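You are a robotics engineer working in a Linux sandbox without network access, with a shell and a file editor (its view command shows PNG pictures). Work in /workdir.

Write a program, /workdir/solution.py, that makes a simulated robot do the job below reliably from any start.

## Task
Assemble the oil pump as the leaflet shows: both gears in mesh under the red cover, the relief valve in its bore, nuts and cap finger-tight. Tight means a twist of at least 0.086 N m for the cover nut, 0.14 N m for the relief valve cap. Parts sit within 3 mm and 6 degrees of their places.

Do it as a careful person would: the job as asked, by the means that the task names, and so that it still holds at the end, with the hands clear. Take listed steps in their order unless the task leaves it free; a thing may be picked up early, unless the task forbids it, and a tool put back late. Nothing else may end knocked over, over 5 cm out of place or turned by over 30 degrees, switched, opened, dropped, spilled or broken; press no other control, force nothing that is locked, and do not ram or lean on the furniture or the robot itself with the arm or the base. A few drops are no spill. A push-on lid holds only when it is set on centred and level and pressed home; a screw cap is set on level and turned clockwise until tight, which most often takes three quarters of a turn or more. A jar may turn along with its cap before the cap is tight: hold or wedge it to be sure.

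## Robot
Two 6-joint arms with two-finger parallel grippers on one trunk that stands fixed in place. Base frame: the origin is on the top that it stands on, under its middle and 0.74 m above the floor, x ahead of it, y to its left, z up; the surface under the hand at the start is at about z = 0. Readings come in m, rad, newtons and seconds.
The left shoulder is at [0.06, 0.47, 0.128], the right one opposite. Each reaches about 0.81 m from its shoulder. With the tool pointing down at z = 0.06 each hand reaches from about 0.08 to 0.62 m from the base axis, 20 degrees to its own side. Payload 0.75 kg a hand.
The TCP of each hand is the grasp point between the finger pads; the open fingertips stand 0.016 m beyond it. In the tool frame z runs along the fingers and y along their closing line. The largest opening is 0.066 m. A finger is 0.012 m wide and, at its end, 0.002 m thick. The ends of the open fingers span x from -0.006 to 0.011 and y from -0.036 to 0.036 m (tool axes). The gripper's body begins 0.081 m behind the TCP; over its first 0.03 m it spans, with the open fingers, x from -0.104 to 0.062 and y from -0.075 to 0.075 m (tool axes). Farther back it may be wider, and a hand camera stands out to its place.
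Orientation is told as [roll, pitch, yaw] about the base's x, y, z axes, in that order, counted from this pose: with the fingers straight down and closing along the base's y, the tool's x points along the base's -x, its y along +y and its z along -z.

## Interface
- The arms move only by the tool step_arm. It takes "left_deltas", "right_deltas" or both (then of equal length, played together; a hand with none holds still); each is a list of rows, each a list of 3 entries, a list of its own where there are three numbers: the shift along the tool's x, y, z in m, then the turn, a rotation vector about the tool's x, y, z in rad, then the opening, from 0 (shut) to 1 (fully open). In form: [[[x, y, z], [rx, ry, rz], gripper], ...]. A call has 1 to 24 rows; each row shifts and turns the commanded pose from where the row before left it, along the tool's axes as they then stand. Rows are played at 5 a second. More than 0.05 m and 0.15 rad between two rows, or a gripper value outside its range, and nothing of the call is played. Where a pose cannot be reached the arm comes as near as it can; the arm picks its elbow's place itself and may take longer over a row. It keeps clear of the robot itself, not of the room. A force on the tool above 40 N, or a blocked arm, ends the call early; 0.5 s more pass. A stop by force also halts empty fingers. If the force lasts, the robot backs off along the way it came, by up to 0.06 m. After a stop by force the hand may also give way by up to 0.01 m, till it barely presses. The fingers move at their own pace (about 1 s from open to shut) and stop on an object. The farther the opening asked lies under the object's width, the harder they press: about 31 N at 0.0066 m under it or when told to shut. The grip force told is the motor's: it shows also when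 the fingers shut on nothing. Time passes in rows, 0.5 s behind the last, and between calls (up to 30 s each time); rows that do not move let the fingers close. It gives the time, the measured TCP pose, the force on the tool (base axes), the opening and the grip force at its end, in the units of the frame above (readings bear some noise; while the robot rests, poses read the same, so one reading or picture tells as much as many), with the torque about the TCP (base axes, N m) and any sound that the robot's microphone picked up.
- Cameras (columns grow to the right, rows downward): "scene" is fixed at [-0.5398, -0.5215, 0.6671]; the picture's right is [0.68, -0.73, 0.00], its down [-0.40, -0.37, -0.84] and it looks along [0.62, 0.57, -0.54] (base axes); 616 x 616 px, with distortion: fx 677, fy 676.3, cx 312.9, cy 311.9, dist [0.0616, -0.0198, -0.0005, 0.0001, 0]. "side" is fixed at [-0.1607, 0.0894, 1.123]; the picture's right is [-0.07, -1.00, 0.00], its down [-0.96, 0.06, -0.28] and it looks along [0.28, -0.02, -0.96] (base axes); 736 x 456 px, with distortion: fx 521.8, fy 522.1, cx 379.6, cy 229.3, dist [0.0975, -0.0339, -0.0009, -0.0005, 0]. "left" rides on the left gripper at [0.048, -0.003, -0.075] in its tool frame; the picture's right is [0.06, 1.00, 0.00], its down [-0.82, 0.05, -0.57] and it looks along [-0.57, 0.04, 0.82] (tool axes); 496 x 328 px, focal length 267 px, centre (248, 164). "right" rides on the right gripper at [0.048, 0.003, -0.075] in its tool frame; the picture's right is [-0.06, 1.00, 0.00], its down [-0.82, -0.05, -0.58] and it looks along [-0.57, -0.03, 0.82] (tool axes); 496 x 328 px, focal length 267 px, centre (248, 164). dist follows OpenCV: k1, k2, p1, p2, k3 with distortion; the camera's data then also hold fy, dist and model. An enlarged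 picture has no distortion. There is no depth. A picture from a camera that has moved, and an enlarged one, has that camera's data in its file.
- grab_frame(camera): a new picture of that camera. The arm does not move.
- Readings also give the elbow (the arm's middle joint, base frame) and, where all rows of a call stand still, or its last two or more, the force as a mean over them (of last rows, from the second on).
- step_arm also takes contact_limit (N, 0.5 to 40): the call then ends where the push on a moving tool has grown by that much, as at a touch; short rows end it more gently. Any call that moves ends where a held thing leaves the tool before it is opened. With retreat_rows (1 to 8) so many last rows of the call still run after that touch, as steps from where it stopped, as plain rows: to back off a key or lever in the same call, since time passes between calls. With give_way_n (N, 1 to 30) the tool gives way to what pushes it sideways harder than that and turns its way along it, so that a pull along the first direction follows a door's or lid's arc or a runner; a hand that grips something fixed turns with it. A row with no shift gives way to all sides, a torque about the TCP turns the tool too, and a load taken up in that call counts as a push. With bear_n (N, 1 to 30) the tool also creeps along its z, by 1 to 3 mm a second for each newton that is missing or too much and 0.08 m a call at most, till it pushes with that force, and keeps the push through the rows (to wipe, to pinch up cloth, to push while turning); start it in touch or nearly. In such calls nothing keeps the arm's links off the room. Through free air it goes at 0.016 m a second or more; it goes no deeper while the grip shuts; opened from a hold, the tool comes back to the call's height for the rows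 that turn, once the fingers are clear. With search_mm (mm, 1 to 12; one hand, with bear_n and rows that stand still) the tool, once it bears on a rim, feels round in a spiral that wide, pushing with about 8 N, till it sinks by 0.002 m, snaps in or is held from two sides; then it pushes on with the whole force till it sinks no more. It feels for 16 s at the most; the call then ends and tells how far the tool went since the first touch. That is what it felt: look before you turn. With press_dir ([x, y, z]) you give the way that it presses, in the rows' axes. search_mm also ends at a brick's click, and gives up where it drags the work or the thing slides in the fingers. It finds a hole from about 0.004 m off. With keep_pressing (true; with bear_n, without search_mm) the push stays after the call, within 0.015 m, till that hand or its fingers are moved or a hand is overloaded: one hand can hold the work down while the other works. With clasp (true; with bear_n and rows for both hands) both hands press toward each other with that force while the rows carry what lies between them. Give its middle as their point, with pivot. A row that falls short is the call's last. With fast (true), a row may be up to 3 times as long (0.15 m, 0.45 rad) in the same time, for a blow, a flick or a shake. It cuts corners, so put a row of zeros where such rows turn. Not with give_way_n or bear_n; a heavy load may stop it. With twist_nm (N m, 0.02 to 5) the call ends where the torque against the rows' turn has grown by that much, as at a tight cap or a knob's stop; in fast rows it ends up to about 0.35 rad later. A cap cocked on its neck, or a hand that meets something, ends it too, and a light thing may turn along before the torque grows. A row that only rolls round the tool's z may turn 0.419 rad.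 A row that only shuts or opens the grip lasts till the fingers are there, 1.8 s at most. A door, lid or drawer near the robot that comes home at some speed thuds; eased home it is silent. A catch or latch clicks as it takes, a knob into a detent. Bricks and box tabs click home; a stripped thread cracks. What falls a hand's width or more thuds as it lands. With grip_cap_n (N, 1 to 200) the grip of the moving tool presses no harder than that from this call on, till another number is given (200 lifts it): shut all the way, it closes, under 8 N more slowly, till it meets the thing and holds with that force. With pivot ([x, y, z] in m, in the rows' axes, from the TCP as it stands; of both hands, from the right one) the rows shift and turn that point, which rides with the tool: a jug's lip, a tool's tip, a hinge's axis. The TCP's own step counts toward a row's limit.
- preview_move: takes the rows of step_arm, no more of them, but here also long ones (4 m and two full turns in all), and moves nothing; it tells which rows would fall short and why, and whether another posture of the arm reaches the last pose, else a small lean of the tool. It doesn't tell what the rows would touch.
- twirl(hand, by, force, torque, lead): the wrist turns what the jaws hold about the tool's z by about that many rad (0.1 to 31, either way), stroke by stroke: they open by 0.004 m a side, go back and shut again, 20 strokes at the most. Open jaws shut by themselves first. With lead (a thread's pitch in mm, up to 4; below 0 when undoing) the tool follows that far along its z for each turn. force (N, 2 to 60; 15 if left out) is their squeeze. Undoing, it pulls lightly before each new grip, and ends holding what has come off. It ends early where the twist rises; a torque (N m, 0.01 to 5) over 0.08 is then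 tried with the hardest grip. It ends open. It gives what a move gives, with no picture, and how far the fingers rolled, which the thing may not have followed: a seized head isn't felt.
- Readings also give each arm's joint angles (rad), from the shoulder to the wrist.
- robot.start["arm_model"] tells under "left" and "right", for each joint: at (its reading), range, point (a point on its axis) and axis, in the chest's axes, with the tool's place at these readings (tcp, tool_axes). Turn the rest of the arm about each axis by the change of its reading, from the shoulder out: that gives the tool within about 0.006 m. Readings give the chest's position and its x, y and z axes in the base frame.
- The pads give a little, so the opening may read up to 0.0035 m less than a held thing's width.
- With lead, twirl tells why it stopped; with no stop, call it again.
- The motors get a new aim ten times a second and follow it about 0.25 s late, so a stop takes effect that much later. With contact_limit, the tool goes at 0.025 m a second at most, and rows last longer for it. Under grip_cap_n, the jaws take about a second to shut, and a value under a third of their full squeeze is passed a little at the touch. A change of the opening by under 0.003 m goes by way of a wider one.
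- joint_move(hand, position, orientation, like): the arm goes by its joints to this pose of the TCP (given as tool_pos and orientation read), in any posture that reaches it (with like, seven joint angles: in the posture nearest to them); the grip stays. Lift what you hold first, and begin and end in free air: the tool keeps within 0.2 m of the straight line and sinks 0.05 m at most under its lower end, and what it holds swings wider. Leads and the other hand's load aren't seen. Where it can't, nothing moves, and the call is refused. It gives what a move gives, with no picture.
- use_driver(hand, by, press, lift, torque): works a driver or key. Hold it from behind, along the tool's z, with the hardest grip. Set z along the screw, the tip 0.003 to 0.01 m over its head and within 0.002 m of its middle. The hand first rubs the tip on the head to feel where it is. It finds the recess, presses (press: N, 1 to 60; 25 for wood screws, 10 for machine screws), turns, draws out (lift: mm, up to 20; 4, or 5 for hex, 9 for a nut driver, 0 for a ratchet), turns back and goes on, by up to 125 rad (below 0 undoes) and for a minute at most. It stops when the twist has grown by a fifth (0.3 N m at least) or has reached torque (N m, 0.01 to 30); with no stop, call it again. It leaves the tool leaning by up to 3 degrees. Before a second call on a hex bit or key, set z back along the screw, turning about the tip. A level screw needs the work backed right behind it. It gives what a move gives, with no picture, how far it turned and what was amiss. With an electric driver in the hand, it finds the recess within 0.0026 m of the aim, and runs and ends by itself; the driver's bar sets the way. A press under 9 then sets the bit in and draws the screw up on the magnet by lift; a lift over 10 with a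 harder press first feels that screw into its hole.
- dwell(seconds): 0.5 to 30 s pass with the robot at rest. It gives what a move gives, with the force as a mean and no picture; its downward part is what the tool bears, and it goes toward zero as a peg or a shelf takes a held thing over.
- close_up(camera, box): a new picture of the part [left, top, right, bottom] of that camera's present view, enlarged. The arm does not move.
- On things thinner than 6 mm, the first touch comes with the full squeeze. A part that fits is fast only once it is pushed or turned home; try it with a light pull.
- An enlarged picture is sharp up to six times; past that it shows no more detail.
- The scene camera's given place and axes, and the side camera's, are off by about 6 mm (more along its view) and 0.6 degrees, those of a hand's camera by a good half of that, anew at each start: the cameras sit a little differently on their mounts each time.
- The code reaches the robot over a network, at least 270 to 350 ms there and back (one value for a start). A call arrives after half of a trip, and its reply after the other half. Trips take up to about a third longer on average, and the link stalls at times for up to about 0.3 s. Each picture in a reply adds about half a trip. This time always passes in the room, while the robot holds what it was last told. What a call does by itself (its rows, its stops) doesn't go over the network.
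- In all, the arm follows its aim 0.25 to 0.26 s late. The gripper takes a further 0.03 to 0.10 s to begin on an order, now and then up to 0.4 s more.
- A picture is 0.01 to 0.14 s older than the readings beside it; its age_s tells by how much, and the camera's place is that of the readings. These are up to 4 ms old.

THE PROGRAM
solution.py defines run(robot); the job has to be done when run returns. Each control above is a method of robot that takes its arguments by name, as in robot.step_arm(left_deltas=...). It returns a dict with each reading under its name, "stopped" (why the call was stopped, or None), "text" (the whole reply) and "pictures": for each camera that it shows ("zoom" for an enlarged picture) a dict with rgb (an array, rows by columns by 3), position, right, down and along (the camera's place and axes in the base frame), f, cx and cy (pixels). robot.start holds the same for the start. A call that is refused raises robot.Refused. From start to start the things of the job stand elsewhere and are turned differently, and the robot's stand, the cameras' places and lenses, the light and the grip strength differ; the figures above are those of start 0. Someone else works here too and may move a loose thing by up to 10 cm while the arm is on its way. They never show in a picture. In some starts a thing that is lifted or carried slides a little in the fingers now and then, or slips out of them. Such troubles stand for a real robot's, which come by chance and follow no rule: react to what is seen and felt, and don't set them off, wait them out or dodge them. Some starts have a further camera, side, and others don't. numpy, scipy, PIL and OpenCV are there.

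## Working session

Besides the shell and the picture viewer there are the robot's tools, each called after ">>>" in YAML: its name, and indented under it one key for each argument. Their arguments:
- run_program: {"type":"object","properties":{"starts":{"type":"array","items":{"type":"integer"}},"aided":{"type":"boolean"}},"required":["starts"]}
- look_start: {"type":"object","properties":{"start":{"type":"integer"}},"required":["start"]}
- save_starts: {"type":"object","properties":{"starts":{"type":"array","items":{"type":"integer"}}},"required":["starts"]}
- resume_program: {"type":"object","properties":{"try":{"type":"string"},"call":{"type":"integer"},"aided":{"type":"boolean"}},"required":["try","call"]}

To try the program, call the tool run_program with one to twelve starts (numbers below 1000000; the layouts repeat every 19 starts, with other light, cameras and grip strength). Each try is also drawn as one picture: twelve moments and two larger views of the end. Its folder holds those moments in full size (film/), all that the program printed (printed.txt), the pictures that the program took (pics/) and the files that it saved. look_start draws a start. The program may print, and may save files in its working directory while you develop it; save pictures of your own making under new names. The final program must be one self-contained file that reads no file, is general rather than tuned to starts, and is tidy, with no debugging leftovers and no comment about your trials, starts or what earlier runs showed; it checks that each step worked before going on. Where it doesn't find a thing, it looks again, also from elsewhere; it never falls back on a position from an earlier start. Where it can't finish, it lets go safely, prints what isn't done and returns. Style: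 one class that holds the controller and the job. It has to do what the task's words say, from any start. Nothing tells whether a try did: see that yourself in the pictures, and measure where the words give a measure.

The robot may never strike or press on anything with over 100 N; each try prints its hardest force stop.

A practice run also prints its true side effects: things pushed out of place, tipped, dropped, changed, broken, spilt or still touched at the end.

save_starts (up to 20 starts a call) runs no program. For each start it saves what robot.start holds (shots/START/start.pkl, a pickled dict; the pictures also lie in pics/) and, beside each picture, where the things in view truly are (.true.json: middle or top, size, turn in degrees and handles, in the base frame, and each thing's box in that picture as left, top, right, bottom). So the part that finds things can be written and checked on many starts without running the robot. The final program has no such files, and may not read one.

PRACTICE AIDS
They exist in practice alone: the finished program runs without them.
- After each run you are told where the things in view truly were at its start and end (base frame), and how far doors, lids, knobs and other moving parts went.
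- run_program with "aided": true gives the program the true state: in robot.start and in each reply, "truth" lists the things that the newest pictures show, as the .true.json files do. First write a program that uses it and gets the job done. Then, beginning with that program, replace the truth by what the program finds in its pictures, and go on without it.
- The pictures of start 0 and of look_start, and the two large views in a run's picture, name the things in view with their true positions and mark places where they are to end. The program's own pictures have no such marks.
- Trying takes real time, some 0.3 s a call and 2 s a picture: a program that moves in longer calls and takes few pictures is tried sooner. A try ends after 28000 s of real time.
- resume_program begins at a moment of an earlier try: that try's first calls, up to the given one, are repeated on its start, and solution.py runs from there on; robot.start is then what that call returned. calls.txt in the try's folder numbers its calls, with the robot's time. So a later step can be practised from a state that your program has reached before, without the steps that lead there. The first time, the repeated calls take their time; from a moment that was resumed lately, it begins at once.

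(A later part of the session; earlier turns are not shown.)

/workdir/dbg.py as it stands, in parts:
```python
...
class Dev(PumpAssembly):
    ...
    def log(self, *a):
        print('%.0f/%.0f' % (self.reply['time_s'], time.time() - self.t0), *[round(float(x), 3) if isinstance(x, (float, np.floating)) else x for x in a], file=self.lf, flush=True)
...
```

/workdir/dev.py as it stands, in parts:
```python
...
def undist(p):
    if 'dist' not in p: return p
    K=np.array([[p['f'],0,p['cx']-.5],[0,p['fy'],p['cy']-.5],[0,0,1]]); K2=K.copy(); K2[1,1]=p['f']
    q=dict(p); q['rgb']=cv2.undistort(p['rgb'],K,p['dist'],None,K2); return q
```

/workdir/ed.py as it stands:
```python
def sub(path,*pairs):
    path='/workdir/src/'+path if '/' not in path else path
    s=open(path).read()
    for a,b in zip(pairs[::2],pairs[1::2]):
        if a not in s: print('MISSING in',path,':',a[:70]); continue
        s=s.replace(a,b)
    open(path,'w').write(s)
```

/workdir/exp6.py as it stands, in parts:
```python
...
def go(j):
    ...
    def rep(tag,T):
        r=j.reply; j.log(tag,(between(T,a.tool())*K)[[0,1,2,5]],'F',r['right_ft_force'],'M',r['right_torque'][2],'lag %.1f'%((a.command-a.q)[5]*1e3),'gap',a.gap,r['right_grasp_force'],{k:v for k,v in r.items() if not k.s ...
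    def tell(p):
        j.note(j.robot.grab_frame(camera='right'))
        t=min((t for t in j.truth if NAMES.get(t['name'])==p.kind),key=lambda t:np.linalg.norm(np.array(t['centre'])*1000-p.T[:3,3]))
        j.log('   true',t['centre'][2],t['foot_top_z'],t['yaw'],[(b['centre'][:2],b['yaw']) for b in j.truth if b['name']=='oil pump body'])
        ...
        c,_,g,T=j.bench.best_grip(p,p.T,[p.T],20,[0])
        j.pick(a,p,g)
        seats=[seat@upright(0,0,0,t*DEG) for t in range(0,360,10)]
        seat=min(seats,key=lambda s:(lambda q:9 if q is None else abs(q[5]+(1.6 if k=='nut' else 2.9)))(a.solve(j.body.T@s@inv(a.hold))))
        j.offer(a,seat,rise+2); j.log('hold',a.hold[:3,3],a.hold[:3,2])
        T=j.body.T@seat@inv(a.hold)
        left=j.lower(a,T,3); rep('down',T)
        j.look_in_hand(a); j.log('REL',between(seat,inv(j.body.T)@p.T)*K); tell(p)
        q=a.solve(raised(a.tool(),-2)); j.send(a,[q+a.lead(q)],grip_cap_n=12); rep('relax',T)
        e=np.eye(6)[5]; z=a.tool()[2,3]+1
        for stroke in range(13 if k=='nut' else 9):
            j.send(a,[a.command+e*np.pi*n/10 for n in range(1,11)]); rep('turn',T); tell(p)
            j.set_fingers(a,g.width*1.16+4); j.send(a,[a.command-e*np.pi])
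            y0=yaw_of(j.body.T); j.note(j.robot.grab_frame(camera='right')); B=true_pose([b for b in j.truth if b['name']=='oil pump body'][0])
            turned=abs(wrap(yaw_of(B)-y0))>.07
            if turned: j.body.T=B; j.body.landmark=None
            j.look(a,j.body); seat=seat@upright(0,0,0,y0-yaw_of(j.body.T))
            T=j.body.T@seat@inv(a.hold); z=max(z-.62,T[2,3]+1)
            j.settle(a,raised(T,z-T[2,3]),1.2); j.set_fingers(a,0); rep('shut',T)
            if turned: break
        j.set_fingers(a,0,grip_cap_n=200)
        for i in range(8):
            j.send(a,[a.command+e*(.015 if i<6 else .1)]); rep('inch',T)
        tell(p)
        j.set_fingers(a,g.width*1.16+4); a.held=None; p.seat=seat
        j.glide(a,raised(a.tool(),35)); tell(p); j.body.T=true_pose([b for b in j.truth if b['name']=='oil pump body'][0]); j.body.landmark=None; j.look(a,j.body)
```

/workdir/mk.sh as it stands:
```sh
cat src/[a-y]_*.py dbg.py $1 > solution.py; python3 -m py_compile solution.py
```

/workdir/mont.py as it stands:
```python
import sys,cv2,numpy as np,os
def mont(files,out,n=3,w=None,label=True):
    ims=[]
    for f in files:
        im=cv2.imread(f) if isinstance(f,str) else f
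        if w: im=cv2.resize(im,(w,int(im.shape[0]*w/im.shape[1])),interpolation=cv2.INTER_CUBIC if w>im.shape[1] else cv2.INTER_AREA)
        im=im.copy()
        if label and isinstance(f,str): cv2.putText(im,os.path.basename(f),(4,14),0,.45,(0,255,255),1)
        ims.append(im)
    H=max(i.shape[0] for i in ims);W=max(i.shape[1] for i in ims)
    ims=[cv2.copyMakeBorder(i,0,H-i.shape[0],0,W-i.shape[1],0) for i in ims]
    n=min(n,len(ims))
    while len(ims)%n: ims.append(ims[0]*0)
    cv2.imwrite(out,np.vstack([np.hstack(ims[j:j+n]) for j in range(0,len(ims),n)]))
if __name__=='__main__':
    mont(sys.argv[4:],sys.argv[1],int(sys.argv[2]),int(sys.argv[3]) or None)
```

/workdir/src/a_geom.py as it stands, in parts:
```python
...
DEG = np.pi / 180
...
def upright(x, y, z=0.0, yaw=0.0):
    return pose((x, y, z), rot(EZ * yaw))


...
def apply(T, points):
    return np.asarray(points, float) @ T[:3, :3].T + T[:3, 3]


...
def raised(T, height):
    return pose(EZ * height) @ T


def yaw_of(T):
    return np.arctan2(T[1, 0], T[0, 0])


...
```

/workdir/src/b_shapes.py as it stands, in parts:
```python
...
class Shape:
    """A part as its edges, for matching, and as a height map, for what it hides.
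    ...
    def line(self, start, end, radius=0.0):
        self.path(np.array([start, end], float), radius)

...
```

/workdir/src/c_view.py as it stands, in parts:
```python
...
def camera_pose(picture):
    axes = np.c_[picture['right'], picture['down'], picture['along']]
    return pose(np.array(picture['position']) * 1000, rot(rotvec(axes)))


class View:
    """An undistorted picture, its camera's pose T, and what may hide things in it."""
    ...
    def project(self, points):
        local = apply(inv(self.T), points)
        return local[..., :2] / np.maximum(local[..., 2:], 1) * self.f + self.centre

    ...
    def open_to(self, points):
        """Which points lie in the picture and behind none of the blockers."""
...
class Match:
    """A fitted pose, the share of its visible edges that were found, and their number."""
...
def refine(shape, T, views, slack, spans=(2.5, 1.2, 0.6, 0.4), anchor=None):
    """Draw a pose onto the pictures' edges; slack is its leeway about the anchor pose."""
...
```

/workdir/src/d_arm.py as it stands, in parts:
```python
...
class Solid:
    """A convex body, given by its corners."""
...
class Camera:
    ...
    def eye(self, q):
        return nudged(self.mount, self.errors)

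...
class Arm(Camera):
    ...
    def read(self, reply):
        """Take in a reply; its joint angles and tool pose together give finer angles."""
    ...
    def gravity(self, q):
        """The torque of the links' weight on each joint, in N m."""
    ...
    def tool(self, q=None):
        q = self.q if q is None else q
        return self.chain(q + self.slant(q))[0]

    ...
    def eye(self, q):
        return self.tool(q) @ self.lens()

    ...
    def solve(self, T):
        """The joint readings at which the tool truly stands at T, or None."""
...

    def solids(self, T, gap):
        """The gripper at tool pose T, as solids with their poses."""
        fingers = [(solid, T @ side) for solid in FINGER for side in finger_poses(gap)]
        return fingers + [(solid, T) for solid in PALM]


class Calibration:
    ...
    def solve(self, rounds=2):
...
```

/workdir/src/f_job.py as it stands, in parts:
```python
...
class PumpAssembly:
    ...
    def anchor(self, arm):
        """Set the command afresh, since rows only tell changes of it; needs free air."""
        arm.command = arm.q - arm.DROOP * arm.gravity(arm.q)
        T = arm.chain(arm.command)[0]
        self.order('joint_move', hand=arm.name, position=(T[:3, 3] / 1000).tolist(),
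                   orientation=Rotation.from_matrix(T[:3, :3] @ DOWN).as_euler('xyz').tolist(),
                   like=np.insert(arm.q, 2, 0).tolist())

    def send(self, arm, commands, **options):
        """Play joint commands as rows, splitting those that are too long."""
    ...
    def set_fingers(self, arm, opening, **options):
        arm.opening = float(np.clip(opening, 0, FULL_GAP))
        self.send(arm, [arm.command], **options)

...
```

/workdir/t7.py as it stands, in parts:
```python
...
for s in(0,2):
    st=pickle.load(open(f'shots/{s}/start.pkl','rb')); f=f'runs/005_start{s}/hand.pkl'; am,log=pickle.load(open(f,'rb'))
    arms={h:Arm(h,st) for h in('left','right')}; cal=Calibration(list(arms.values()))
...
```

```bash
cd /workdir; python3 - <<'E'
from ed import sub
sub('d_arm.py','''    def solids(self, T, gap):''','''    def balance(self, q):
        """The command that urges no joint away from q."""
        return q - self.DROOP * self.gravity(q) + (self.trim[1] + self.trim[-1]) / 2

    def solids(self, T, gap):''')
sub('f_job.py',"self.send(arm, [arm.command], **options)","self.send(arm, [arm.balance(arm.q)], **options)",
"arm.command = arm.q - arm.DROOP * arm.gravity(arm.q)","arm.command = arm.balance(arm.q)")
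s=open('exp6.py').read()
a=s.index("        q=a.solve(raised(a.tool(),-2))"); b=s.index("        j.set_fingers(a,0,grip_cap_n=200)")
s=s[:a]+'''        e=np.eye(6)[5]; j.set_fingers(a,0,grip_cap_n=12); r0=a.q[5]; y0=yaw_of(j.body.T)
        for stroke in range(14 if k=='nut' else 9):
            q=a.solve(raised(T,(a.tool()-T)[2,3])); c=a.balance(q); c[1]+=.024; c[5]=a.command[5]
            j.send(a,[c]+[np.r_[c[:5],r0+np.pi*n/10] for n in range(1,11)]); rep('turn',T); tell(p)
            B=[b for b in j.truth if b['name']=='oil pump body'][0]
            if stroke==0: y0=B['yaw']
            if abs(B['yaw']-y0)>5: break
            j.set_fingers(a,g.width*1.16+4); c=a.balance(a.solve(raised(T,(a.tool()-T)[2,3]))); j.send(a,[np.r_[c[:5],a.command[5]],np.r_[c[:5],r0]])
            j.set_fingers(a,0)
'''+s[b:]
open('exp6.py','w').write(s)
E
sh mk.sh exp6.py
```

```text
(no output)
```

>>> resume_program:
  try: "009_start2"
  call: 188
  aided: true

```text
start 2: the program ran to its end; ended at 484 s after 99 calls; force stops 0; side effects: none; picture: runs/013_start2/film.png
truly, at the start (base frame, m): oil pump body middle [0.203, -0.011, 0.039], turned 114.0 degrees; drive gear middle [0.118, -0.195, 0.035], turned -60.0 degrees; idler gear middle [0.182, 0.279, 0.025], turned -37.0 degrees; pump cover middle [0.092, 0.167, 0.013], turned -32.0 degrees; relief plunger middle [0.318, -0.403, 0.018], turned -127.0 degrees; relief spring middle [0.215, -0.137, 0.014], turned 153.0 degrees; cover nut middle [0.05, -0.102, 0.006], turned 62.0 degrees; cover nut middle [0.067, -0.255, 0.006], turned -72.0 degrees; relief valve cap middle [0.274, -0.123, 0.017], turned -3.0 degrees; leaflet middle [0.44, -0.085, 0.133], turned -92.0 degrees; duct tape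 middle [0.5, -0.45, 0.024], turned -78.0 degrees
truly, at the end (base frame, m): oil pump body middle [0.205, -0.01, 0.039], turned 111.0 degrees; drive gear middle [0.221, -0.023, 0.047], turned -69.0 degrees; pump cover middle [0.215, -0.007, 0.061], turned 111.0 degrees; relief plunger middle [0.169, -0.024, 0.052], turned -52.0 degrees; relief spring middle [0.169, -0.024, 0.062], turned -174.0 degrees; cover nut middle [0.198, 0.04, 0.067], turned -87.0 degrees; cover nut middle [0.067, -0.255, 0.006], turned -72.0 degrees; relief valve cap middle [0.274, -0.123, 0.017], turned -3.0 degrees; leaflet middle [0.44, -0.085, 0.133], turned -92.0 degrees
Traceback (most recent call last):
  File "solution.py", line 1261, in run
    try: go(j)
         ~~^^^
  File "solution.py", line 1293, in go
    j.send(a,[c]+[np.r_[c[:5],r0+np.pi*n/10] for n in range(1,11)]); rep('turn',T); tell(p)
    ~~~~~~^^^^^^^^^^^^^^^^^^^^^^^^^^^^^^^^^^^^^^^^^^^^^^^^^^^^^^^^^
  File "solution.py", line 1033, in send
    raise Setback(f"the {arm.name} arm was stopped: {reply['stopped']}")
<run_path>.Setback: the right arm was stopped: stopped in row 11 (right hand): the held thing left the tool; the commanded pose is now the measured one
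```

```bash
cd /workdir; d=$(ls -d runs/013*); cat $d/log.txt | sed 's/  */ /g; s/{}//; s/^[0-9]*\///' | grep -v -e travel -e STATE -e ' left ' -e ' right \[' -e settle -e 'hold change' -e 'oil pump' -e '#' | cut -c1-230
```

```text
0 fingers 0.933
22 gap 13.0 force 33.2
48 hold [-0.14 -0.21 19.5 ] [ 0.01 0.01 -1. ]
50 lower [ 0.13 0.02 -11.54 -0.03 -0.07 -0.14] [0.1, 2.5, 2.9]
53 lower [ 0.13 0.35 -9.12 -0.01 0.05 -0.17] [1.6, 2.1, 3.0]
57 lower [-0.04 0.21 -7.05 -0.03 -0.14 -0.02] [-1.4, -4.2, 5.6]
60 lower [ 0.11 0.25 -6.94 0.01 0.04 0.01] [2.2, 4.0, 13.0]
60 down [-0.11 -0.25 6.94 -0.01] F [2.2, 4.0, 13.0] M 0.03 lag 1.8 gap 13.0 32.9 
61 REL [ 0.03 0.35 6.68 0.28 -0.59 0. ]
63 true 0.075 [0.069, 0.08] -76.0 [([0.203, -0.011], 115.0)]
75 turn [ -0.38 -0.24 6.07 -179.73] F [-0.7, -5.5, 1.2] M 0.0 lag 5.3 gap 13.3 13.9 
77 true 0.074 [0.069, 0.08] 104.0 [([0.203, -0.011], 115.0)]
91 turn [ -0.63 -1.04 5. -179.22] F [-0.5, -3.7, 3.1] M 0.02 lag 14.5 gap 13.7 9.5 
92 true 0.074 [0.068, 0.079] -76.0 [([0.202, -0.012], 115.0)]
105 turn [ -1.56 -1.24 1.56 -179.08] F [0.4, 0.6, 3.0] M 0.07 lag 16.3 gap 17.1 10.2 
106 true 0.073 [0.068, 0.079] 98.0 [([0.202, -0.012], 115.0)]
123 turn [ -1.15 -0.86 0.02 -179.59] F [1.0, 2.1, 8.5] M 0.05 lag 7.3 gap 18.3 9.4 
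125 true 0.073 [0.067, 0.078] -70.0 [([0.202, -0.012], 115.0)]
142 turn [ -1.45 -0.72 -2.41 -179.36] F [1.4, 5.1, 7.9] M 0.04 lag 10.4 gap 18.4 10.5 
143 true 0.072 [0.066, 0.077] 107.0 [([0.202, -0.012], 115.0)]
160 turn [ -2.1 -0.65 -4.4 -178.99] F [-3.1, -5.3, -0.6] M 0.02 lag 16.9 gap 17.3 10.0 
162 true 0.071 [0.066, 0.077] -81.0 [([0.202, -0.012], 115.0)]
185 turn [ -1.93 -0.43 -4.17 -179.5 ] F [-0.1, -1.7, 4.6] M 0.04 lag 7.7 gap 17.1 10.0 
187 true 0.071 [0.065, 0.076] 143.0 [([0.202, -0.012], 115.0)]
211 turn [ -2.94 -1.37 -3.79 -179.16] F [-1.0, -1.2, 8.9] M 0.07 lag 12.2 gap 17.1 9.8 
214 true 0.07 [0.065, 0.076] -37.0 [([0.201, -0.012], 116.0)]
237 turn [ -0.09 -1.13 -4.39 -179.14] F [-1.7, -6.9, 3.4] M 0.08 lag 15.8 gap 17.4 10.4 
238 true 0.07 [0.064, 0.075] -171.0 [([0.201, -0.012], 115.0)]
258 turn [ -4.04 -0.26 -3.91 -179.3 ] F [-0.9, 3.3, 6.7] M -0.01 lag 7.4 gap 17.1 8.8 
260 true 0.069 [0.064, 0.075] 98.0 [([0.201, -0.012], 115.0)]
287 turn [ -3.03 -0.45 -4.23 -179.1 ] F [-2.2, -4.3, -0.3] M 0.03 lag 12.7 gap 18.1 10.1 
288 true 0.069 [0.063, 0.074] -70.0 [([0.201, -0.012], 115.0)]
310 turn [ -3.12 -0.46 -4.31 -179.09] F [-3.2, -10.6, 0.0] M 0.01 lag 12.7 gap 18.4 9.9 
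312 true 0.068 [0.063, 0.074] 124.0 [([0.201, -0.012], 115.0)]
336 turn [ -2.11 -0.3 -4.17 -179.2 ] F [-2.4, -6.9, 1.6] M 0.03 lag 12.6 gap 17.1 10.3 
338 true 0.068 [0.062, 0.073] -37.0 [([0.201, -0.011], 115.0)]
364 Traceback (most recent call last):
 File "solution.py", line 1261, in run
 try: go(j)
 ~~^^^
 File "solution.py", line 1293, in go
 j.send(a,[c]+[np.r_[c[:5],r0+np.pi*n/10] for n in range(1,11)]); rep('turn',T); tell(p)
 ~~~~~~^^^^^^^^^^^^^^^^^^^^^^^^^^^^^^^^^^^^^^^^^^^^^^^^^^^^^^^^^
 File "solution.py", line 1033, in send
 raise Setback(f"the {arm.name} arm was stopped: {reply['stopped']}")
```

```bash
cd /workdir; python3 - <<'E'
s=open('exp6.py').read()
a=s.index("        e=np.eye(6)[5]; j.set"); b=s.index("        for i in range(8):")
s=s[:a]+'''        e=np.eye(6)[5]; r0=a.q[5]; z=(a.tool()-T)[2,3]
        for stroke in range(14 if k=='nut' else 12):
            z=max(z-.6,0); q=a.solve(raised(T,z)); c=a.balance(q); c[1]+=np.clip(.008+.006*((a.tool()-T)[2,3]-z),-.02,.022) if stroke else .024; c[5]=a.command[5]
            r=j.send(a,[c]+[np.r_[c[:5],r0+np.pi*n/10] for n in range(1,11)],twist_nm=.13); rep('turn',T); tell(p)
            B=[b for b in j.truth if b['name']=='oil pump body'][0]
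            if stroke==0: y0=B['yaw']
            if abs(B['yaw']-y0)>5 or r['stopped']: break
            j.set_fingers(a,g.width*1.16+4); c=a.balance(q); j.send(a,[np.r_[c[:5],a.command[5]],np.r_[c[:5],r0]])
            j.set_fingers(a,0)
        j.set_fingers(a,0); rep('bal',T)
'''+s[b:]
s=s.replace(".015 if i<6 else .1",".02 if i<6 else .1")
open('exp6.py','w').write(s)
E
sh mk.sh exp6.py
```

```text
(no output)
```

>>> resume_program:
  try: "009_start2"
  call: 188
  aided: true

```text
start 2: the program ran to its end; ended at 634 s after 193 calls; force stops 0; side effects: none; picture: runs/014_start2/film.png
truly, at the start (base frame, m): oil pump body middle [0.203, -0.011, 0.039], turned 114.0 degrees; drive gear middle [0.118, -0.195, 0.035], turned -60.0 degrees; idler gear middle [0.182, 0.279, 0.025], turned -37.0 degrees; pump cover middle [0.092, 0.167, 0.013], turned -32.0 degrees; relief plunger middle [0.318, -0.403, 0.018], turned -127.0 degrees; relief spring middle [0.215, -0.137, 0.014], turned 153.0 degrees; cover nut middle [0.05, -0.102, 0.006], turned 62.0 degrees; cover nut middle [0.067, -0.255, 0.006], turned -72.0 degrees; relief valve cap middle [0.274, -0.123, 0.017], turned -3.0 degrees; leaflet middle [0.44, -0.085, 0.133], turned -92.0 degrees; duct tape middle [0.5, -0.45, 0.024], turned -78.0 degrees
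truly, at the end (base frame, m): oil pump body middle [0.127, -0.017, 0.039], turned -84.0 degrees; drive gear middle [0.114, -0.001, 0.047], turned 97.0 degrees; pump cover middle [0.116, -0.018, 0.061], turned -84.0 degrees; relief spring middle [0.165, -0.014, 0.062], turned -10.0 degrees; cover nut middle [0.121, -0.067, 0.067], turned 64.0 degrees; cover nut middle [0.067, -0.255, 0.006], turned -72.0 degrees; relief valve cap middle [0.165, -0.013, 0.065], turned -133.0 degrees; leaflet middle [0.44, -0.085, 0.133], turned -92.0 degrees
```

```bash
cd /workdir; d=$(ls -d runs/014*); cat $d/log.txt | sed 's/  */ /g; s/{}//; s/^[0-9]*\///' | grep -v -e travel -e STATE -e ' left ' -e ' right \[' -e settle -e 'hold change' -e 'oil pump' -e '#' | cut -c1-280
```

```text
0 fingers 0.933
22 gap 13.0 force 32.9
48 hold [-0.2 -0.26 19.95] [ 0.01 0.01 -1. ]
50 lower [ -0.44 -0.16 -15.46 -0.05 0.04 0.01] [0.6, 0.9, 2.7]
51 lower [ 0.06 0.02 -12.15 -0.01 0.02 0.14] [1.6, 1.0, 3.2]
54 lower [ 0.63 -0.23 -8.08 0.06 -0.04 -0.09] [-1.2, -0.5, 2.3]
58 lower [ 0.52 -0.2 -6.78 0.08 -0.15 -0.14] [0.7, 2.6, 10.0]
61 lower [ 0.49 -0.29 -6.83 0.04 -0.14 0.03] [-0.5, -2.8, 7.9]
61 down [-0.49 0.29 6.83 -0.03] F [-0.5, -2.8, 7.9] M 0.03 lag 7.8 gap 13.0 32.5 
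63 REL [ 0.71 0.71 6.43 0.61 -0.66 -0.16]
65 true 0.075 [0.069, 0.08] -77.0 [([0.203, -0.011], 114.0)]
73 turn [ -0.16 0.23 6.29 -178.92] F [-1.8, -3.4, 4.1] M 0.0 lag 19.1 gap 13.0 33.1 
74 true 0.074 [0.069, 0.08] 104.0 [([0.203, -0.011], 114.0)]
90 turn [ -0.36 1. 5.95 -179.23] F [2.5, 9.5, 10.2] M 0.04 lag 11.6 gap 13.0 33.1 
91 true 0.074 [0.068, 0.079] -76.0 [([0.203, -0.01], 114.0)]
107 turn [ -0.47 0.28 5.22 -179.32] F [-1.8, -7.3, -0.2] M 0.0 lag 11.4 gap 13.0 32.5 
108 true 0.073 [0.068, 0.079] 104.0 [([0.203, -0.011], 114.0)]
126 turn [ -1.16 0.5 4.38 -179.3 ] F [-2.0, -7.6, -0.5] M -0.02 lag 11.8 gap 13.0 33.8 
127 true 0.073 [0.067, 0.078] -76.0 [([0.203, -0.01], 114.0)]
140 turn [ -1.72 0.4 3.63 -179.39] F [-0.3, -2.0, -0.2] M 0.0 lag 8.6 gap 13.0 33.0 
141 true 0.072 [0.066, 0.077] 104.0 [([0.202, -0.011], 115.0)]
156 turn [ -1.97 1.31 3.57 -179.21] F [-0.2, 1.8, 3.5] M 0.06 lag 10.5 gap 13.0 32.9 
157 true 0.071 [0.066, 0.077] -76.0 [([0.202, -0.01], 114.0)]
173 turn [ -2.72 0.77 2.02 -179.09] F [-2.2, -1.2, -0.2] M 0.03 lag 13.4 gap 13.0 33.1 
175 true 0.071 [0.065, 0.076] 104.0 [([0.202, -0.01], 115.0)]
190 turn [ -2.34 1.92 3.18 -179.43] F [-2.3, -8.4, 0.1] M 0.02 lag 7.1 gap 13.0 32.8 
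191 true 0.07 [0.065, 0.076] -76.0 [([0.202, -0.009], 114.0)]
207 turn [ -2.48 0.88 2.08 -179.33] F [0.2, 3.3, 4.1] M 0.02 lag 8.6 gap 13.0 33.2 
209 true 0.069 [0.064, 0.075] 103.0 [([0.202, -0.01], 115.0)]
227 turn [ -3.25 0.83 1.77 -179.11] F [-3.0, -4.5, 0.4] M 0.02 lag 11.8 gap 13.0 32.6 
228 true 0.069 [0.063, 0.074] -76.0 [([0.202, -0.01], 115.0)]
247 turn [ -2.78 2.14 1.68 -179.13] F [-0.8, 1.0, 1.9] M 0.06 lag 11.9 gap 13.0 32.8 
248 true 0.068 [0.063, 0.074] 104.0 [([0.202, -0.009], 114.0)]
269 turn [ -2.83 1.62 1.18 -178.78] F [-1.7, -6.5, -0.9] M 0.05 lag 18.2 gap 13.0 32.9 
271 true 0.068 [0.062, 0.073] -76.0 [([0.202, -0.01], 114.0)]
285 true 0.067 [0.062, 0.073] -101.0 [([0.199, -0.001], 111.0)]
286 bal [ 0.98 0.09 2.11 -63.78] F [0.1, -0.8, -3.5] M -0.03 lag 6.8 gap 0.0 25.4 
287 inch [ 0.98 0.35 2.61 -64.78] F [3.3, 7.4, -2.4] M 0.03 lag 9.2 gap 0.0 25.7 
290 inch [ 0.96 0.22 2.72 -66.02] F [4.4, 13.2, -0.3] M 0.02 lag 7.6 gap 0.0 25.8 
293 inch [ 0.98 0.39 2.85 -67.01] F [4.3, 13.8, 0.4] M 0.02 lag 9.9 gap 0.0 25.4 
295 inch [ 0.95 0.31 3.14 -68.21] F [4.7, 12.3, -0.9] M 0.02 lag 8.9 gap 0.0 26.4 
297 inch [ 0.82 0.19 3.54 -69.33] F [0.6, 2.1, -4.3] M 0.04 lag 10.2 gap 0.0 25.8 
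300 inch [ 0.87 0.31 3.87 -70.43] F [4.4, 13.9, 0.5] M 0.08 lag 10.7 gap 0.0 25.5 
302 inch [ 0.63 0.37 4.14 -76.13] F [1.8, 4.5, -3.2] M 0.03 lag 11.0 gap 0.0 26.1 
305 inch [ 0.68 0.42 4.42 -81.82] F [2.6, 6.6, -1.1] M -0.02 lag 11.6 gap 0.0 25.9 
306 true 0.067 [0.062, 0.073] -101.0 [([0.199, -0.001], 111.0)]
314 true 0.067 [0.062, 0.073] -103.0 [([0.201, 0.0], 109.0)]
332 gap 26.2 force 32.8
350 hold [-0.58 0.06 32.79] [-0. -0.01 -1. ]
352 lower [ -0.08 0.37 -28.72 0.08 0.16 0.13] [-0.3, 1.8, 2.4]
354 lower [ -0.39 0.18 -26. -0.08 0.18 0.15] [0.5, 1.0, 3.6]
355 lower [ -0.29 -0.6 -22.49 -0.06 0.17 0.13] [0.3, 0.3, 2.8]
357 lower [ 0.08 -0.02 -18.57 -0.09 0.17 -0.28] [0.1, 1.2, 3.2]
358 lower [ 0.81 -0.09 -14.58 0.07 -0.25 0. ] [-1.5, -3.6, -1.0]
361 lower [ -2. 0.65 -11.31 0.17 0.34 0.11] [0.6, 0.1, 2.3]
364 lower [ 0.46 -0.17 -9.37 0.05 0.32 -0.27] [1.5, -1.1, 2.2]
367 lower [ 0.47 -0.28 -7.95 -0.11 -0.3 -0.27] [0.0, -1.5, 5.9]
369 lower [ 0.53 -0.31 -5.87 0.07 -0.06 -0.03] [0.6, 1.5, 14.0]
372 lower [ 0.54 -0.17 -5.9 -0.17 -0. -0. ] [0.4, 2.2, 15.2]
372 down [-0.54 0.17 5.9 0. ] F [0.4, 2.2, 15.2] M 0.02 lag 11.0 gap 26.2 32.9 
373 REL [ 0.34 0.53 5.86 -0.09 -0.21 0.08]
375 true 0.071 [0.054, 0.088] 59.0 [([0.201, 0.0], 109.0)]
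382 turn [ -0.25 0.48 5.22 -178.68] F [0.4, 2.1, 4.2] M 0.06 lag 20.8 gap 26.2 32.4 
383 true 0.07 [0.053, 0.087] -120.0 [([0.201, 0.001], 109.0)]
397 turn [ -0.09 -0. 4.94 -179.01] F [-2.0, -4.8, -0.2] M 0.01 lag 13.6 gap 26.2 33.4 
398 true 0.07 [0.053, 0.087] 61.0 [([0.201, 0.0], 109.0)]
413 turn [ -0.5 -0.51 4.63 -179.05] F [-1.5, -5.4, -0.3] M 0.02 lag 12.0 gap 26.2 33.4 
415 true 0.069 [0.052, 0.086] -119.0 [([0.201, 0.0], 109.0)]
431 turn [ -0.03 -0.07 4. -179.08] F [-2.1, -7.2, 0.3] M 0.04 lag 11.8 gap 26.2 33.4 
432 true 0.068 [0.051, 0.085] 61.0 [([0.201, 0.0], 109.0)]
450 turn [ -0.21 -0.38 4.11 -179.07] F [-2.7, -7.3, 2.2] M 0.11 lag 10.7 gap 26.2 32.9 
451 true 0.067 [0.05, 0.084] -119.0 [([0.201, 0.001], 109.0)]
471 turn [ -0.13 -0.05 3.46 -178.86] F [-0.8, -2.7, 3.3] M 0.07 lag 16.0 gap 26.2 33.5 
473 true 0.067 [0.05, 0.084] 61.0 [([0.201, 0.001], 109.0)]
493 turn [ 0.24 0.71 3.13 -178.71] F [-1.0, -0.9, 3.6] M 0.07 lag 17.5 gap 26.2 33.0 
494 true 0.066 [0.049, 0.083] -119.0 [([0.201, 0.001], 109.0)]
527 turn [ 0.14 0.32 2.61 -177.77] F [-1.3, -6.2, 1.7] M 0.27 lag 34.9 gap 26.2 32.9 
528 true 0.065 [0.048, 0.082] 62.0 [([0.201, 0.001], 109.0)]
551 turn [ 1.25 0.96 2.15 -177.42] F [0.2, -1.4, 3.6] M 0.43 lag 39.9 gap 26.4 33.1 
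553 true 0.065 [0.048, 0.082] -116.0 [([0.13, -0.026], -66.0)]
557 bal [ 1.15 0.51 2.25 -177.56] F [-1.2, -5.3, -0.3] M 0.0 lag 4.7 gap 26.4 33.2 
560 inch [ 1.21 0.49 2.17 -177.53] F [2.9, 5.8, 0.7] M 0.28 lag 24.3 gap 26.4 33.0 
562 inch [ 1.16 0.46 2.25 -177.98] F [1.9, 5.1, 1.3] M 0.41 lag 36.0 gap 26.4 33.5 
566 inch [ 1. -0.07 2.37 -179.35] F [0.0, -3.9, -0.8] M 0.3 lag 31.1 gap 26.4 32.7 
568 inch [ 1.08 -0.1 2.43 179.36] F [0.3, -3.4, 0.5] M 0.3 lag 28.2 gap 26.4 32.7 
571 inch [ 0.99 -0.06 2.45 178.14] F [0.9, -1.0, 0.1] M 0.35 lag 25.3 gap 26.4 33.2 
574 inch [ 0.88 -0.08 2.42 177.48] F [0.6, 1.3, -0.7] M 0.34 lag 33.7 gap 26.4 33.7 
577 inch [ 0.88 -0.11 2.44 171.86] F [-0.2, -1.7, -0.2] M 0.34 lag 35.7 gap 26.4 32.8 
580 inch [ 0.68 -0.6 2.5 165.56] F [-0.8, -5.2, 0.3] M 0.32 lag 25.7 gap 26.4 32.9 
582 true 0.065 [0.048, 0.082] -133.0 [([0.127, -0.017], -84.0)]
586 true 0.065 [0.048, 0.082] -133.0 [([0.127, -0.017], -84.0)]
```

```bash
cd /workdir; d=$(ls -d runs/014*); grep -i -e stopped -e sound -e crack $d/log.txt | cut -c1-600; python3 mont.py tmp/a.jpg 4 400 $(ls $d/v*.jpg | tail -n 12 | sed -n '1p;3p;4p;7p;8p;9p;10p;11p')
```

```text
471/284 turn [  0.74  -0.86   0.58 -63.99] F [1.0, 3.2, 1.8] M -0.01 lag 0.0 gap 0.0 25.6 {'stopped': 'stopped in row 6 (right hand): the held thing left the tool; the commanded pose is now the measured one', 'stopped in row 6 (right hand)': 'the held thing left the tool; the commanded pose is now the measured one'}
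```

View /workdir/tmp/a.jpg

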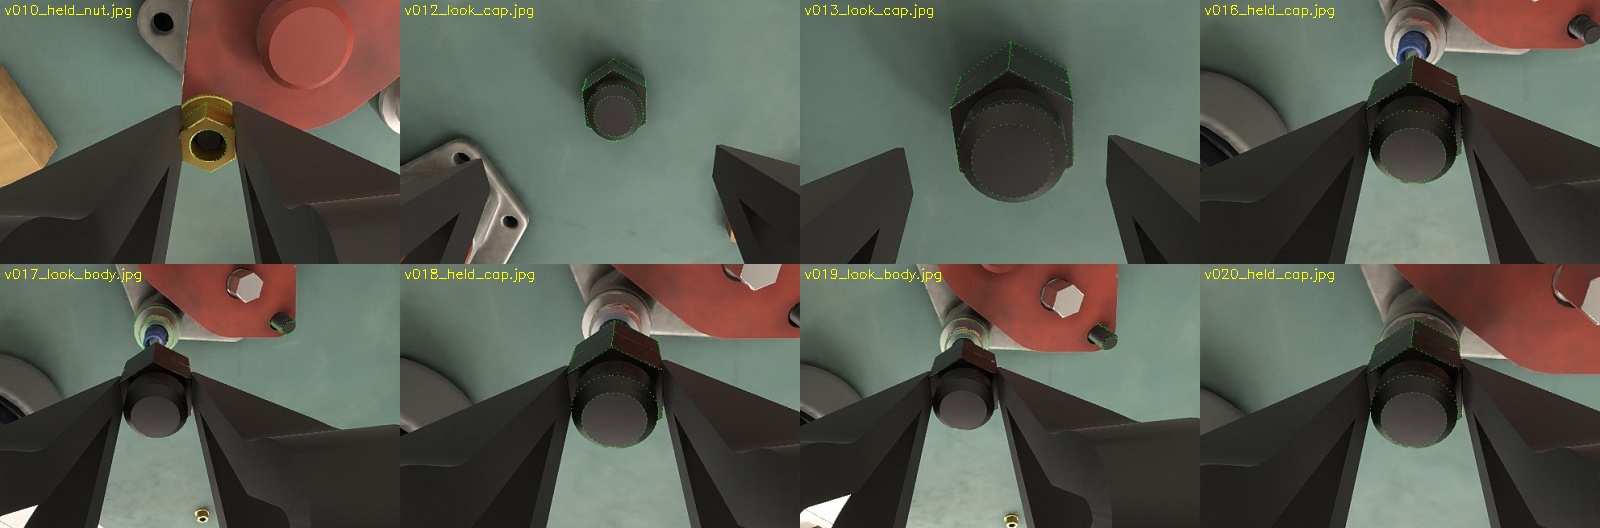

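```bash
cd /workdir; python3 - <<'E'
from dev import *
ims=[]
for s in range(20):
    im=pickle.load(open(f'shots/{s}/start.pkl','rb'))['pictures']['scene']['rgb'][:,:,::-1].copy(); cv2.putText(im,str(s),(5,50),0,2,(0,255,255),4); ims.append(im)
mont(ims,'tmp/a.jpg',5,330)
E
```

```text
(no output)
```

View /workdir/tmp/a.jpg

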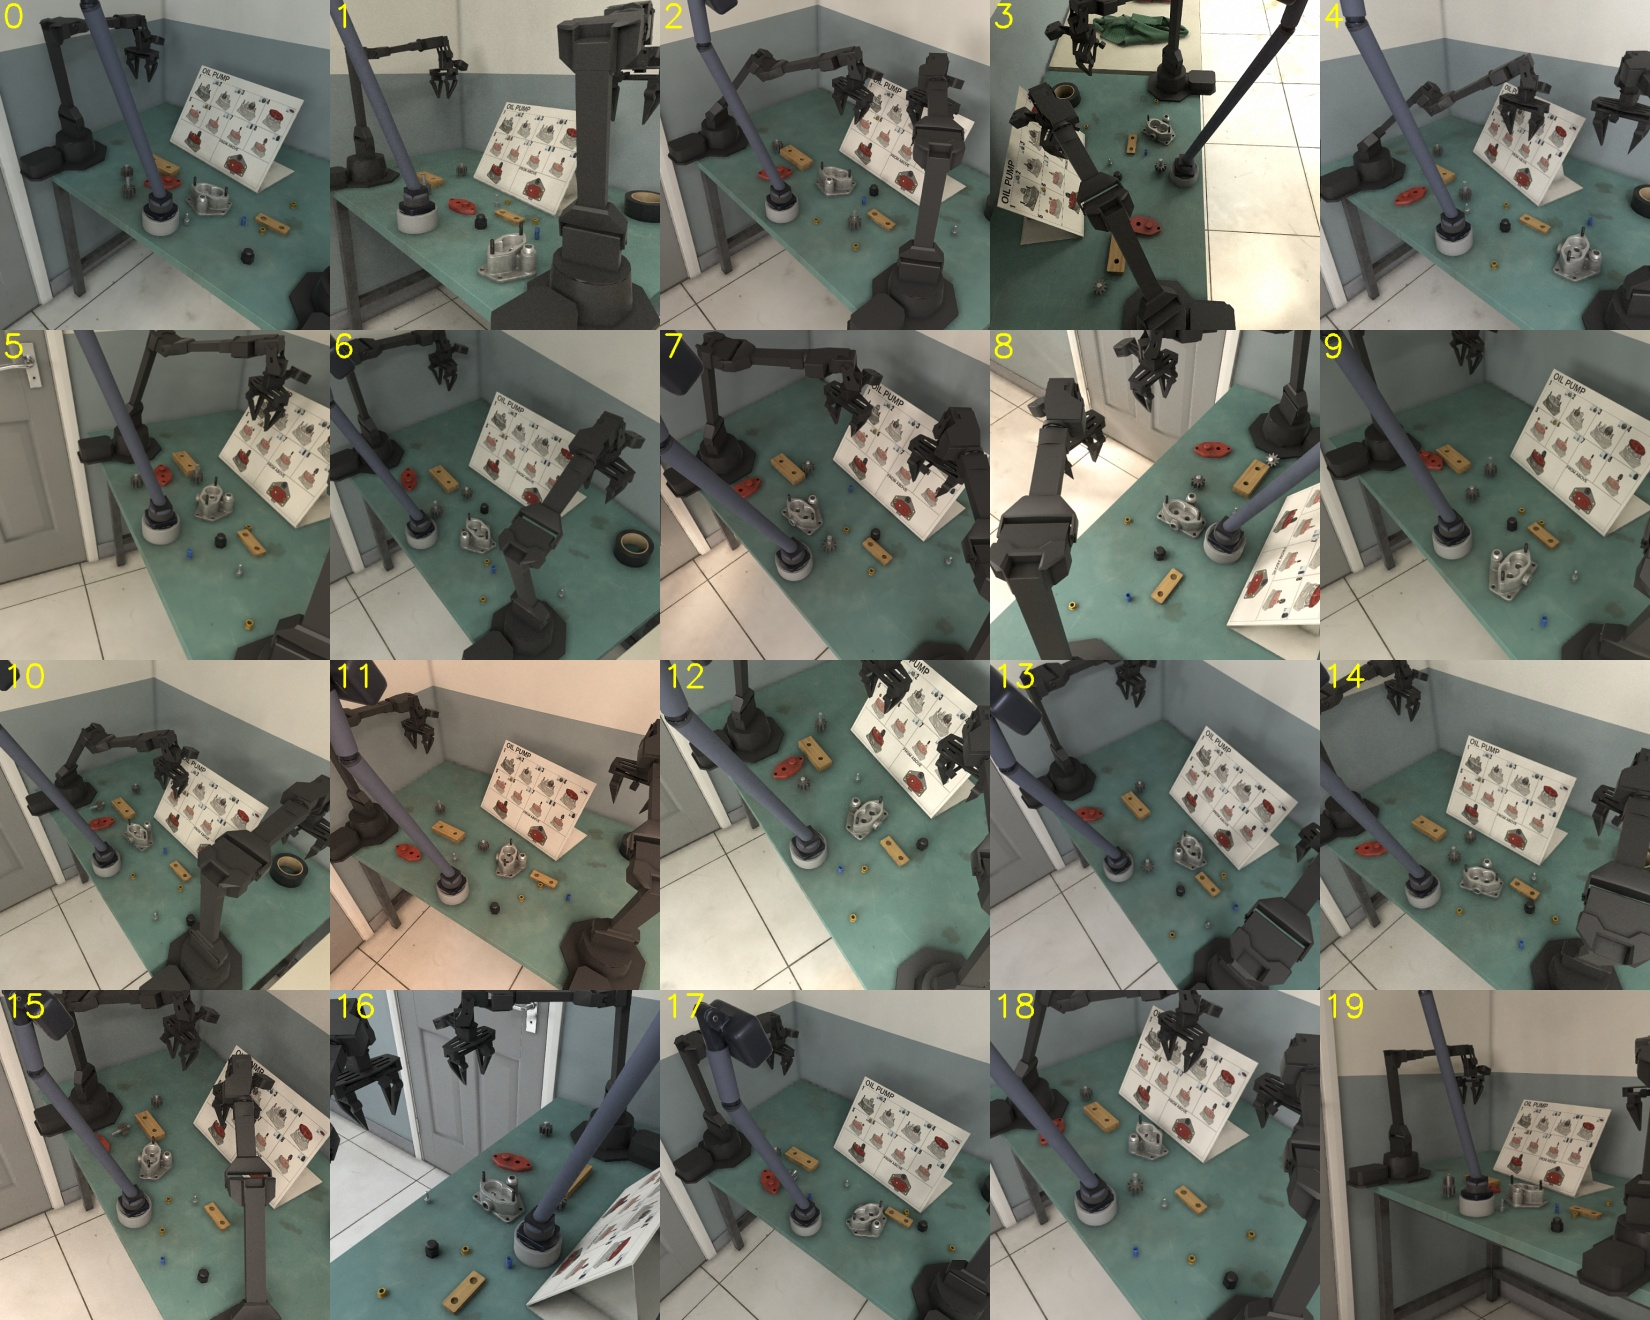

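```bash
cd /workdir; python3 - <<'E'
from dev import *
st=pickle.load(open('shots/0/start.pkl','rb')); ims=[]
T=upright(423,72,0,-98*DEG)
for c in('scene','side'):
    p=undist(st['pictures'][c]); v=View(p,camera_pose(p))
    s,x=np.mgrid[1.1:-.1:360j,-240:240:480j]
    px=v.project(apply(T,np.stack([x,-96+139*s,265*s],-1))).astype('f4'); ims.append(cv2.remap(v.rgb[:,:,::-1].copy(),px,None,1))
p=undist(st['pictures']['side']); v=View(p,camera_pose(p))
mont(ims,'tmp/a.jpg',2,480)
print({k:(v if k!='rgb' else 0) for k,v in st['pictures']['scene'].items()})
E
```

```text
{'position': array([-0.54, -0.52,  0.67]), 'right': array([ 0.68, -0.73,  0.  ]), 'down': array([-0.4 , -0.37, -0.84]), 'along': array([ 0.62,  0.57, -0.54]), 'f': 677.0, 'cx': 312.9, 'cy': 311.9, 'fy': 676.3, 'dist': array([ 0.06, -0.02, -0.  ,  0.  ,  0.  ]), 'model': 'radial', 'age_s': 0.075, 'rgb': 0}
```

View /workdir/tmp/a.jpg

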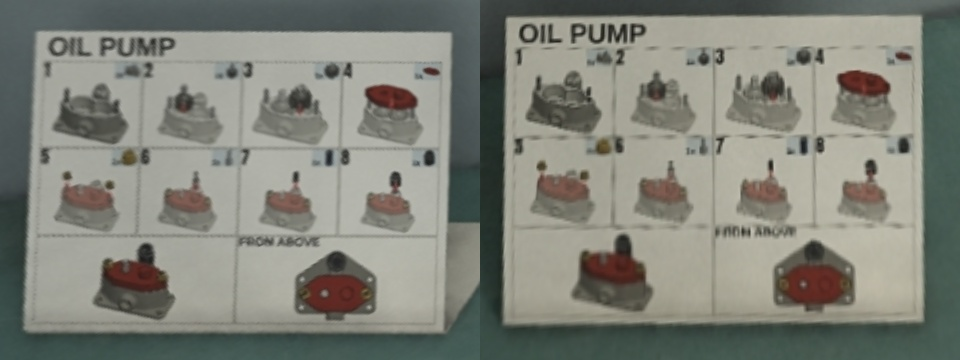

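```bash
cd /workdir; df -h /workdir | tail -1; cat > src/e_find.py <<'E'
# ------------------------------------------------------------- finding things

def sheet(x, up):
    """A point of the leaflet's face, by its x and its share of the way up."""
    return np.array([x, -96 + 139 * up, 265 * up])


def leaflet_shape():
    s = Shape('white', 1, 2 * np.pi, 4)
    for up in (0, 0.32, 0.61, 1):
        s.line(sheet(-210, up), sheet(210, up))
    for x, top in ((-210, 1), (0, 0.9), (210, 1)):
        s.line(sheet(x, 0), sheet(x, top))
    return s


LEAFLET = leaflet_shape()
LEAFLET_STAND = Solid([sheet(x, up) for x in (-225, 225) for up in (-0.05, 1.05)] + [(-225, 110, -13), (225, 110, -13)])
BENCH_CELLS = np.mgrid[-60:450:10, -540:541:10, 0:1].reshape(3, -1).T.astype(float)


class Colours:
    """Tells the pixels of a camera's views apart by how they differ from the green bench."""

    def __init__(self, view):
        u, v = view.project(BENCH_CELLS[view.open_to(BENCH_CELLS)]).astype(int).T
        tones = self.tones(view)[v, u] if len(u) > 20 else self.tones(view).reshape(-1, 3)
        self.bench = np.median(tones[tones[:, 0] <= np.percentile(tones[:, 0], 60)], axis=0)

    @staticmethod
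    def tones(view):
        r, g, b = cv2.split(np.log(cv2.GaussianBlur(view.rgb.astype(np.float32), (0, 0), 1.0) + 6))
        return np.dstack([r - g, b - g, g])

    def masks(self, view):
        red, blue, light = cv2.split(self.tones(view) - self.bench.astype(np.float32))
        masks = {'bench': (red < 0.17) & (blue < 0.2),
                 'red': (red > 0.65) & (red + 1.2 * blue > 0.4),
                 'brass': (red > 0.3) & (blue < -0.22) & (red + 1.2 * blue <= 0.4),
                 'blue': blue > 0.25}
        masks['grey'] = ~np.any(list(masks.values()), axis=0)
        masks['white'] = masks['grey'] & (light > 0.15)
        return masks


def find_leaflet(view):
    """Match the leaflet, by its white rim and its three red drawings."""
    masks = Colours(view).masks(view)
    white, red = (cv2.blur(masks[name].astype(np.float32), (5, 5)) for name in ('white', 'red'))
    probes = [(red, x, up, 4) for x, up in ((150, 0.78), (-100, 0.19), (100, 0.13))]
    for rim, weight in ((-10, 1), (14, -1)):
        probes += [(white, x, up, weight) for x in (-180, -30, 30, 180) for up in (-rim / 300, 1 + rim / 300)]
        probes += [(white, side * (210 + rim), up, weight) for side in (1, -1) for up in (0.1, 0.28, 0.45, 0.75)]
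    cells = np.mgrid[-800:900:8, -900:900:8].transpose(1, 2, 0).astype(float)
    maps = [weight * cv2.remap(mask, view.project(np.insert(cells, 2, 265 * up, 2)).astype(np.float32),
                               None, cv2.INTER_LINEAR) for mask, _, up, weight in probes]
    tries = []
    for yaw in np.arange(0, 360, 3) * DEG:
        offsets = (apply(upright(0, 0, 0, yaw), [sheet(*probe[1:3]) for probe in probes]) / 8).round().astype(int)
        total = sum(m[35 + i:i - 35, 35 + j:j - 35] for m, (i, j, _) in zip(maps, offsets))
        i, j = np.unravel_index(total.argmax(), total.shape)
        tries.append((total.max(), upright(*cells[i + 35, j + 35], 0, yaw)))
    score, T = max(tries, key=lambda t: t[0])
    match = refine(LEAFLET, T, [view], [20, 20, 8, 0.01, 0.01, 0.1], (16, 10, 6, 4))
    match.score = score  #DBG
    return match if score > 10 else Match(T)


E
mv src/e_bench.py src/f_bench.py; mv src/f_job.py src/g_job.py
python3 - <<'E'
from dev import *
for s in range(20):
    st=pickle.load(open(f'shots/{s}/start.pkl','rb')); o=[]
    tr=[t for f in glob.glob(f'shots/{s}/pics/*.true.json') for t in (lambda d:d if isinstance(d,list) else d['things'])(json.load(open(f))) if t['name']=='leaflet']
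    for c in('scene','side'):
        p=undist(st['pictures'][c]); v=View(p,camera_pose(p)); t0=time.time(); m=find_leaflet(v)
        o.append('%.0f %.2f %d (%.0f %.0f %.0f %.0f)'%(getattr(m,'score',0),m.share,m.count,*m.T[:3,3],yaw_of(m.T)/DEG))
    print(s,o,tr and (tr[0]['centre'][:2],tr[0]['yaw']),round(time.time()-t0,1))
E
```

```text
/dev/vda        252G  1.8G   80G   3% /
0 ['27 0.86 637 (415 72 0 -99)', '27 0.83 637 (424 78 9 -98)'] ([0.423, 0.072], -98.0) 0.1
1 ['24 0.80 637 (412 -14 -4 -96)', '27 0.84 637 (412 10 8 -97)'] ([0.416, -0.002], -96.0) 0.1
2 ['14 0.55 637 (438 -97 8 -92)', '17 0.72 479 (437 -96 12 -93)'] ([0.44, -0.085], -92.0) 0.1
3 ['15 0.59 637 (455 60 16 -80)', '24 0.71 637 (445 59 7 -80)'] ([0.447, 0.059], -80.0) 0.1
4 ['23 0.76 637 (417 62 -10 -108)', '24 0.65 561 (427 78 5 -108)'] ([0.435, 0.082], -108.0) 0.1
5 ['19 0.74 563 (427 89 4 -89)', '24 0.68 598 (433 91 7 -89)'] ([0.436, 0.095], -89.0) 0.1
6 ['22 0.67 637 (441 4 13 -82)', '26 0.81 614 (444 2 6 -83)'] [] 0.1
7 ['19 0.72 637 (430 20 13 -94)', '19 0.66 637 (426 4 5 -93)'] ([0.432, 0.009], -93.0) 0.1
8 ['17 0.91 411 (-179 -56 -4 96)', '24 0.76 553 (-172 -50 -2 97)'] [] 0.1
9 ['24 0.88 598 (433 -25 12 -95)', '26 0.81 637 (438 -19 7 -95)'] [] 0.1
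10 ['18 0.63 637 (383 -95 10 -90)', '16 0.74 578 (390 -84 10 -89)'] ([0.382, -0.086], -89.0) 0.1
11 ['26 0.86 637 (426 -62 11 -105)', '23 0.75 500 (442 -44 -1 -104)'] ([0.444, -0.047], -104.0) 0.1
12 ['18 0.76 569 (456 94 12 -92)', '23 0.63 592 (452 113 6 -91)'] ([0.455, 0.107], -91.0) 0.1
13 ['26 0.85 637 (428 -46 2 -94)', '26 0.86 637 (428 -52 8 -94)'] ([0.431, -0.05], -94.0) 0.1
14 ['26 0.86 637 (381 -11 7 -90)', '27 0.85 637 (395 5 -2 -89)'] [] 0.1
15 ['19 0.68 623 (442 29 14 -87)', '20 0.64 605 (442 18 8 -88)'] ([0.445, 0.03], -87.0) 0.1
16 ['12 0.77 494 (-172 -69 -9 87)', '21 0.77 588 (-160 -89 3 88)'] [] 0.1
17 ['26 0.87 637 (382 -79 2 -101)', '20 0.78 566 (390 -83 5 -100)'] [] 0.1
18 ['22 0.79 637 (408 155 11 -91)', '23 0.68 637 (421 148 21 -91)'] ([0.416, 0.158], -90.0) 0.1
19 ['24 0.86 637 (431 64 18 -99)', '20 0.80 637 (422 68 11 -98)'] ([0.423, 0.072], -98.0) 0.1
```

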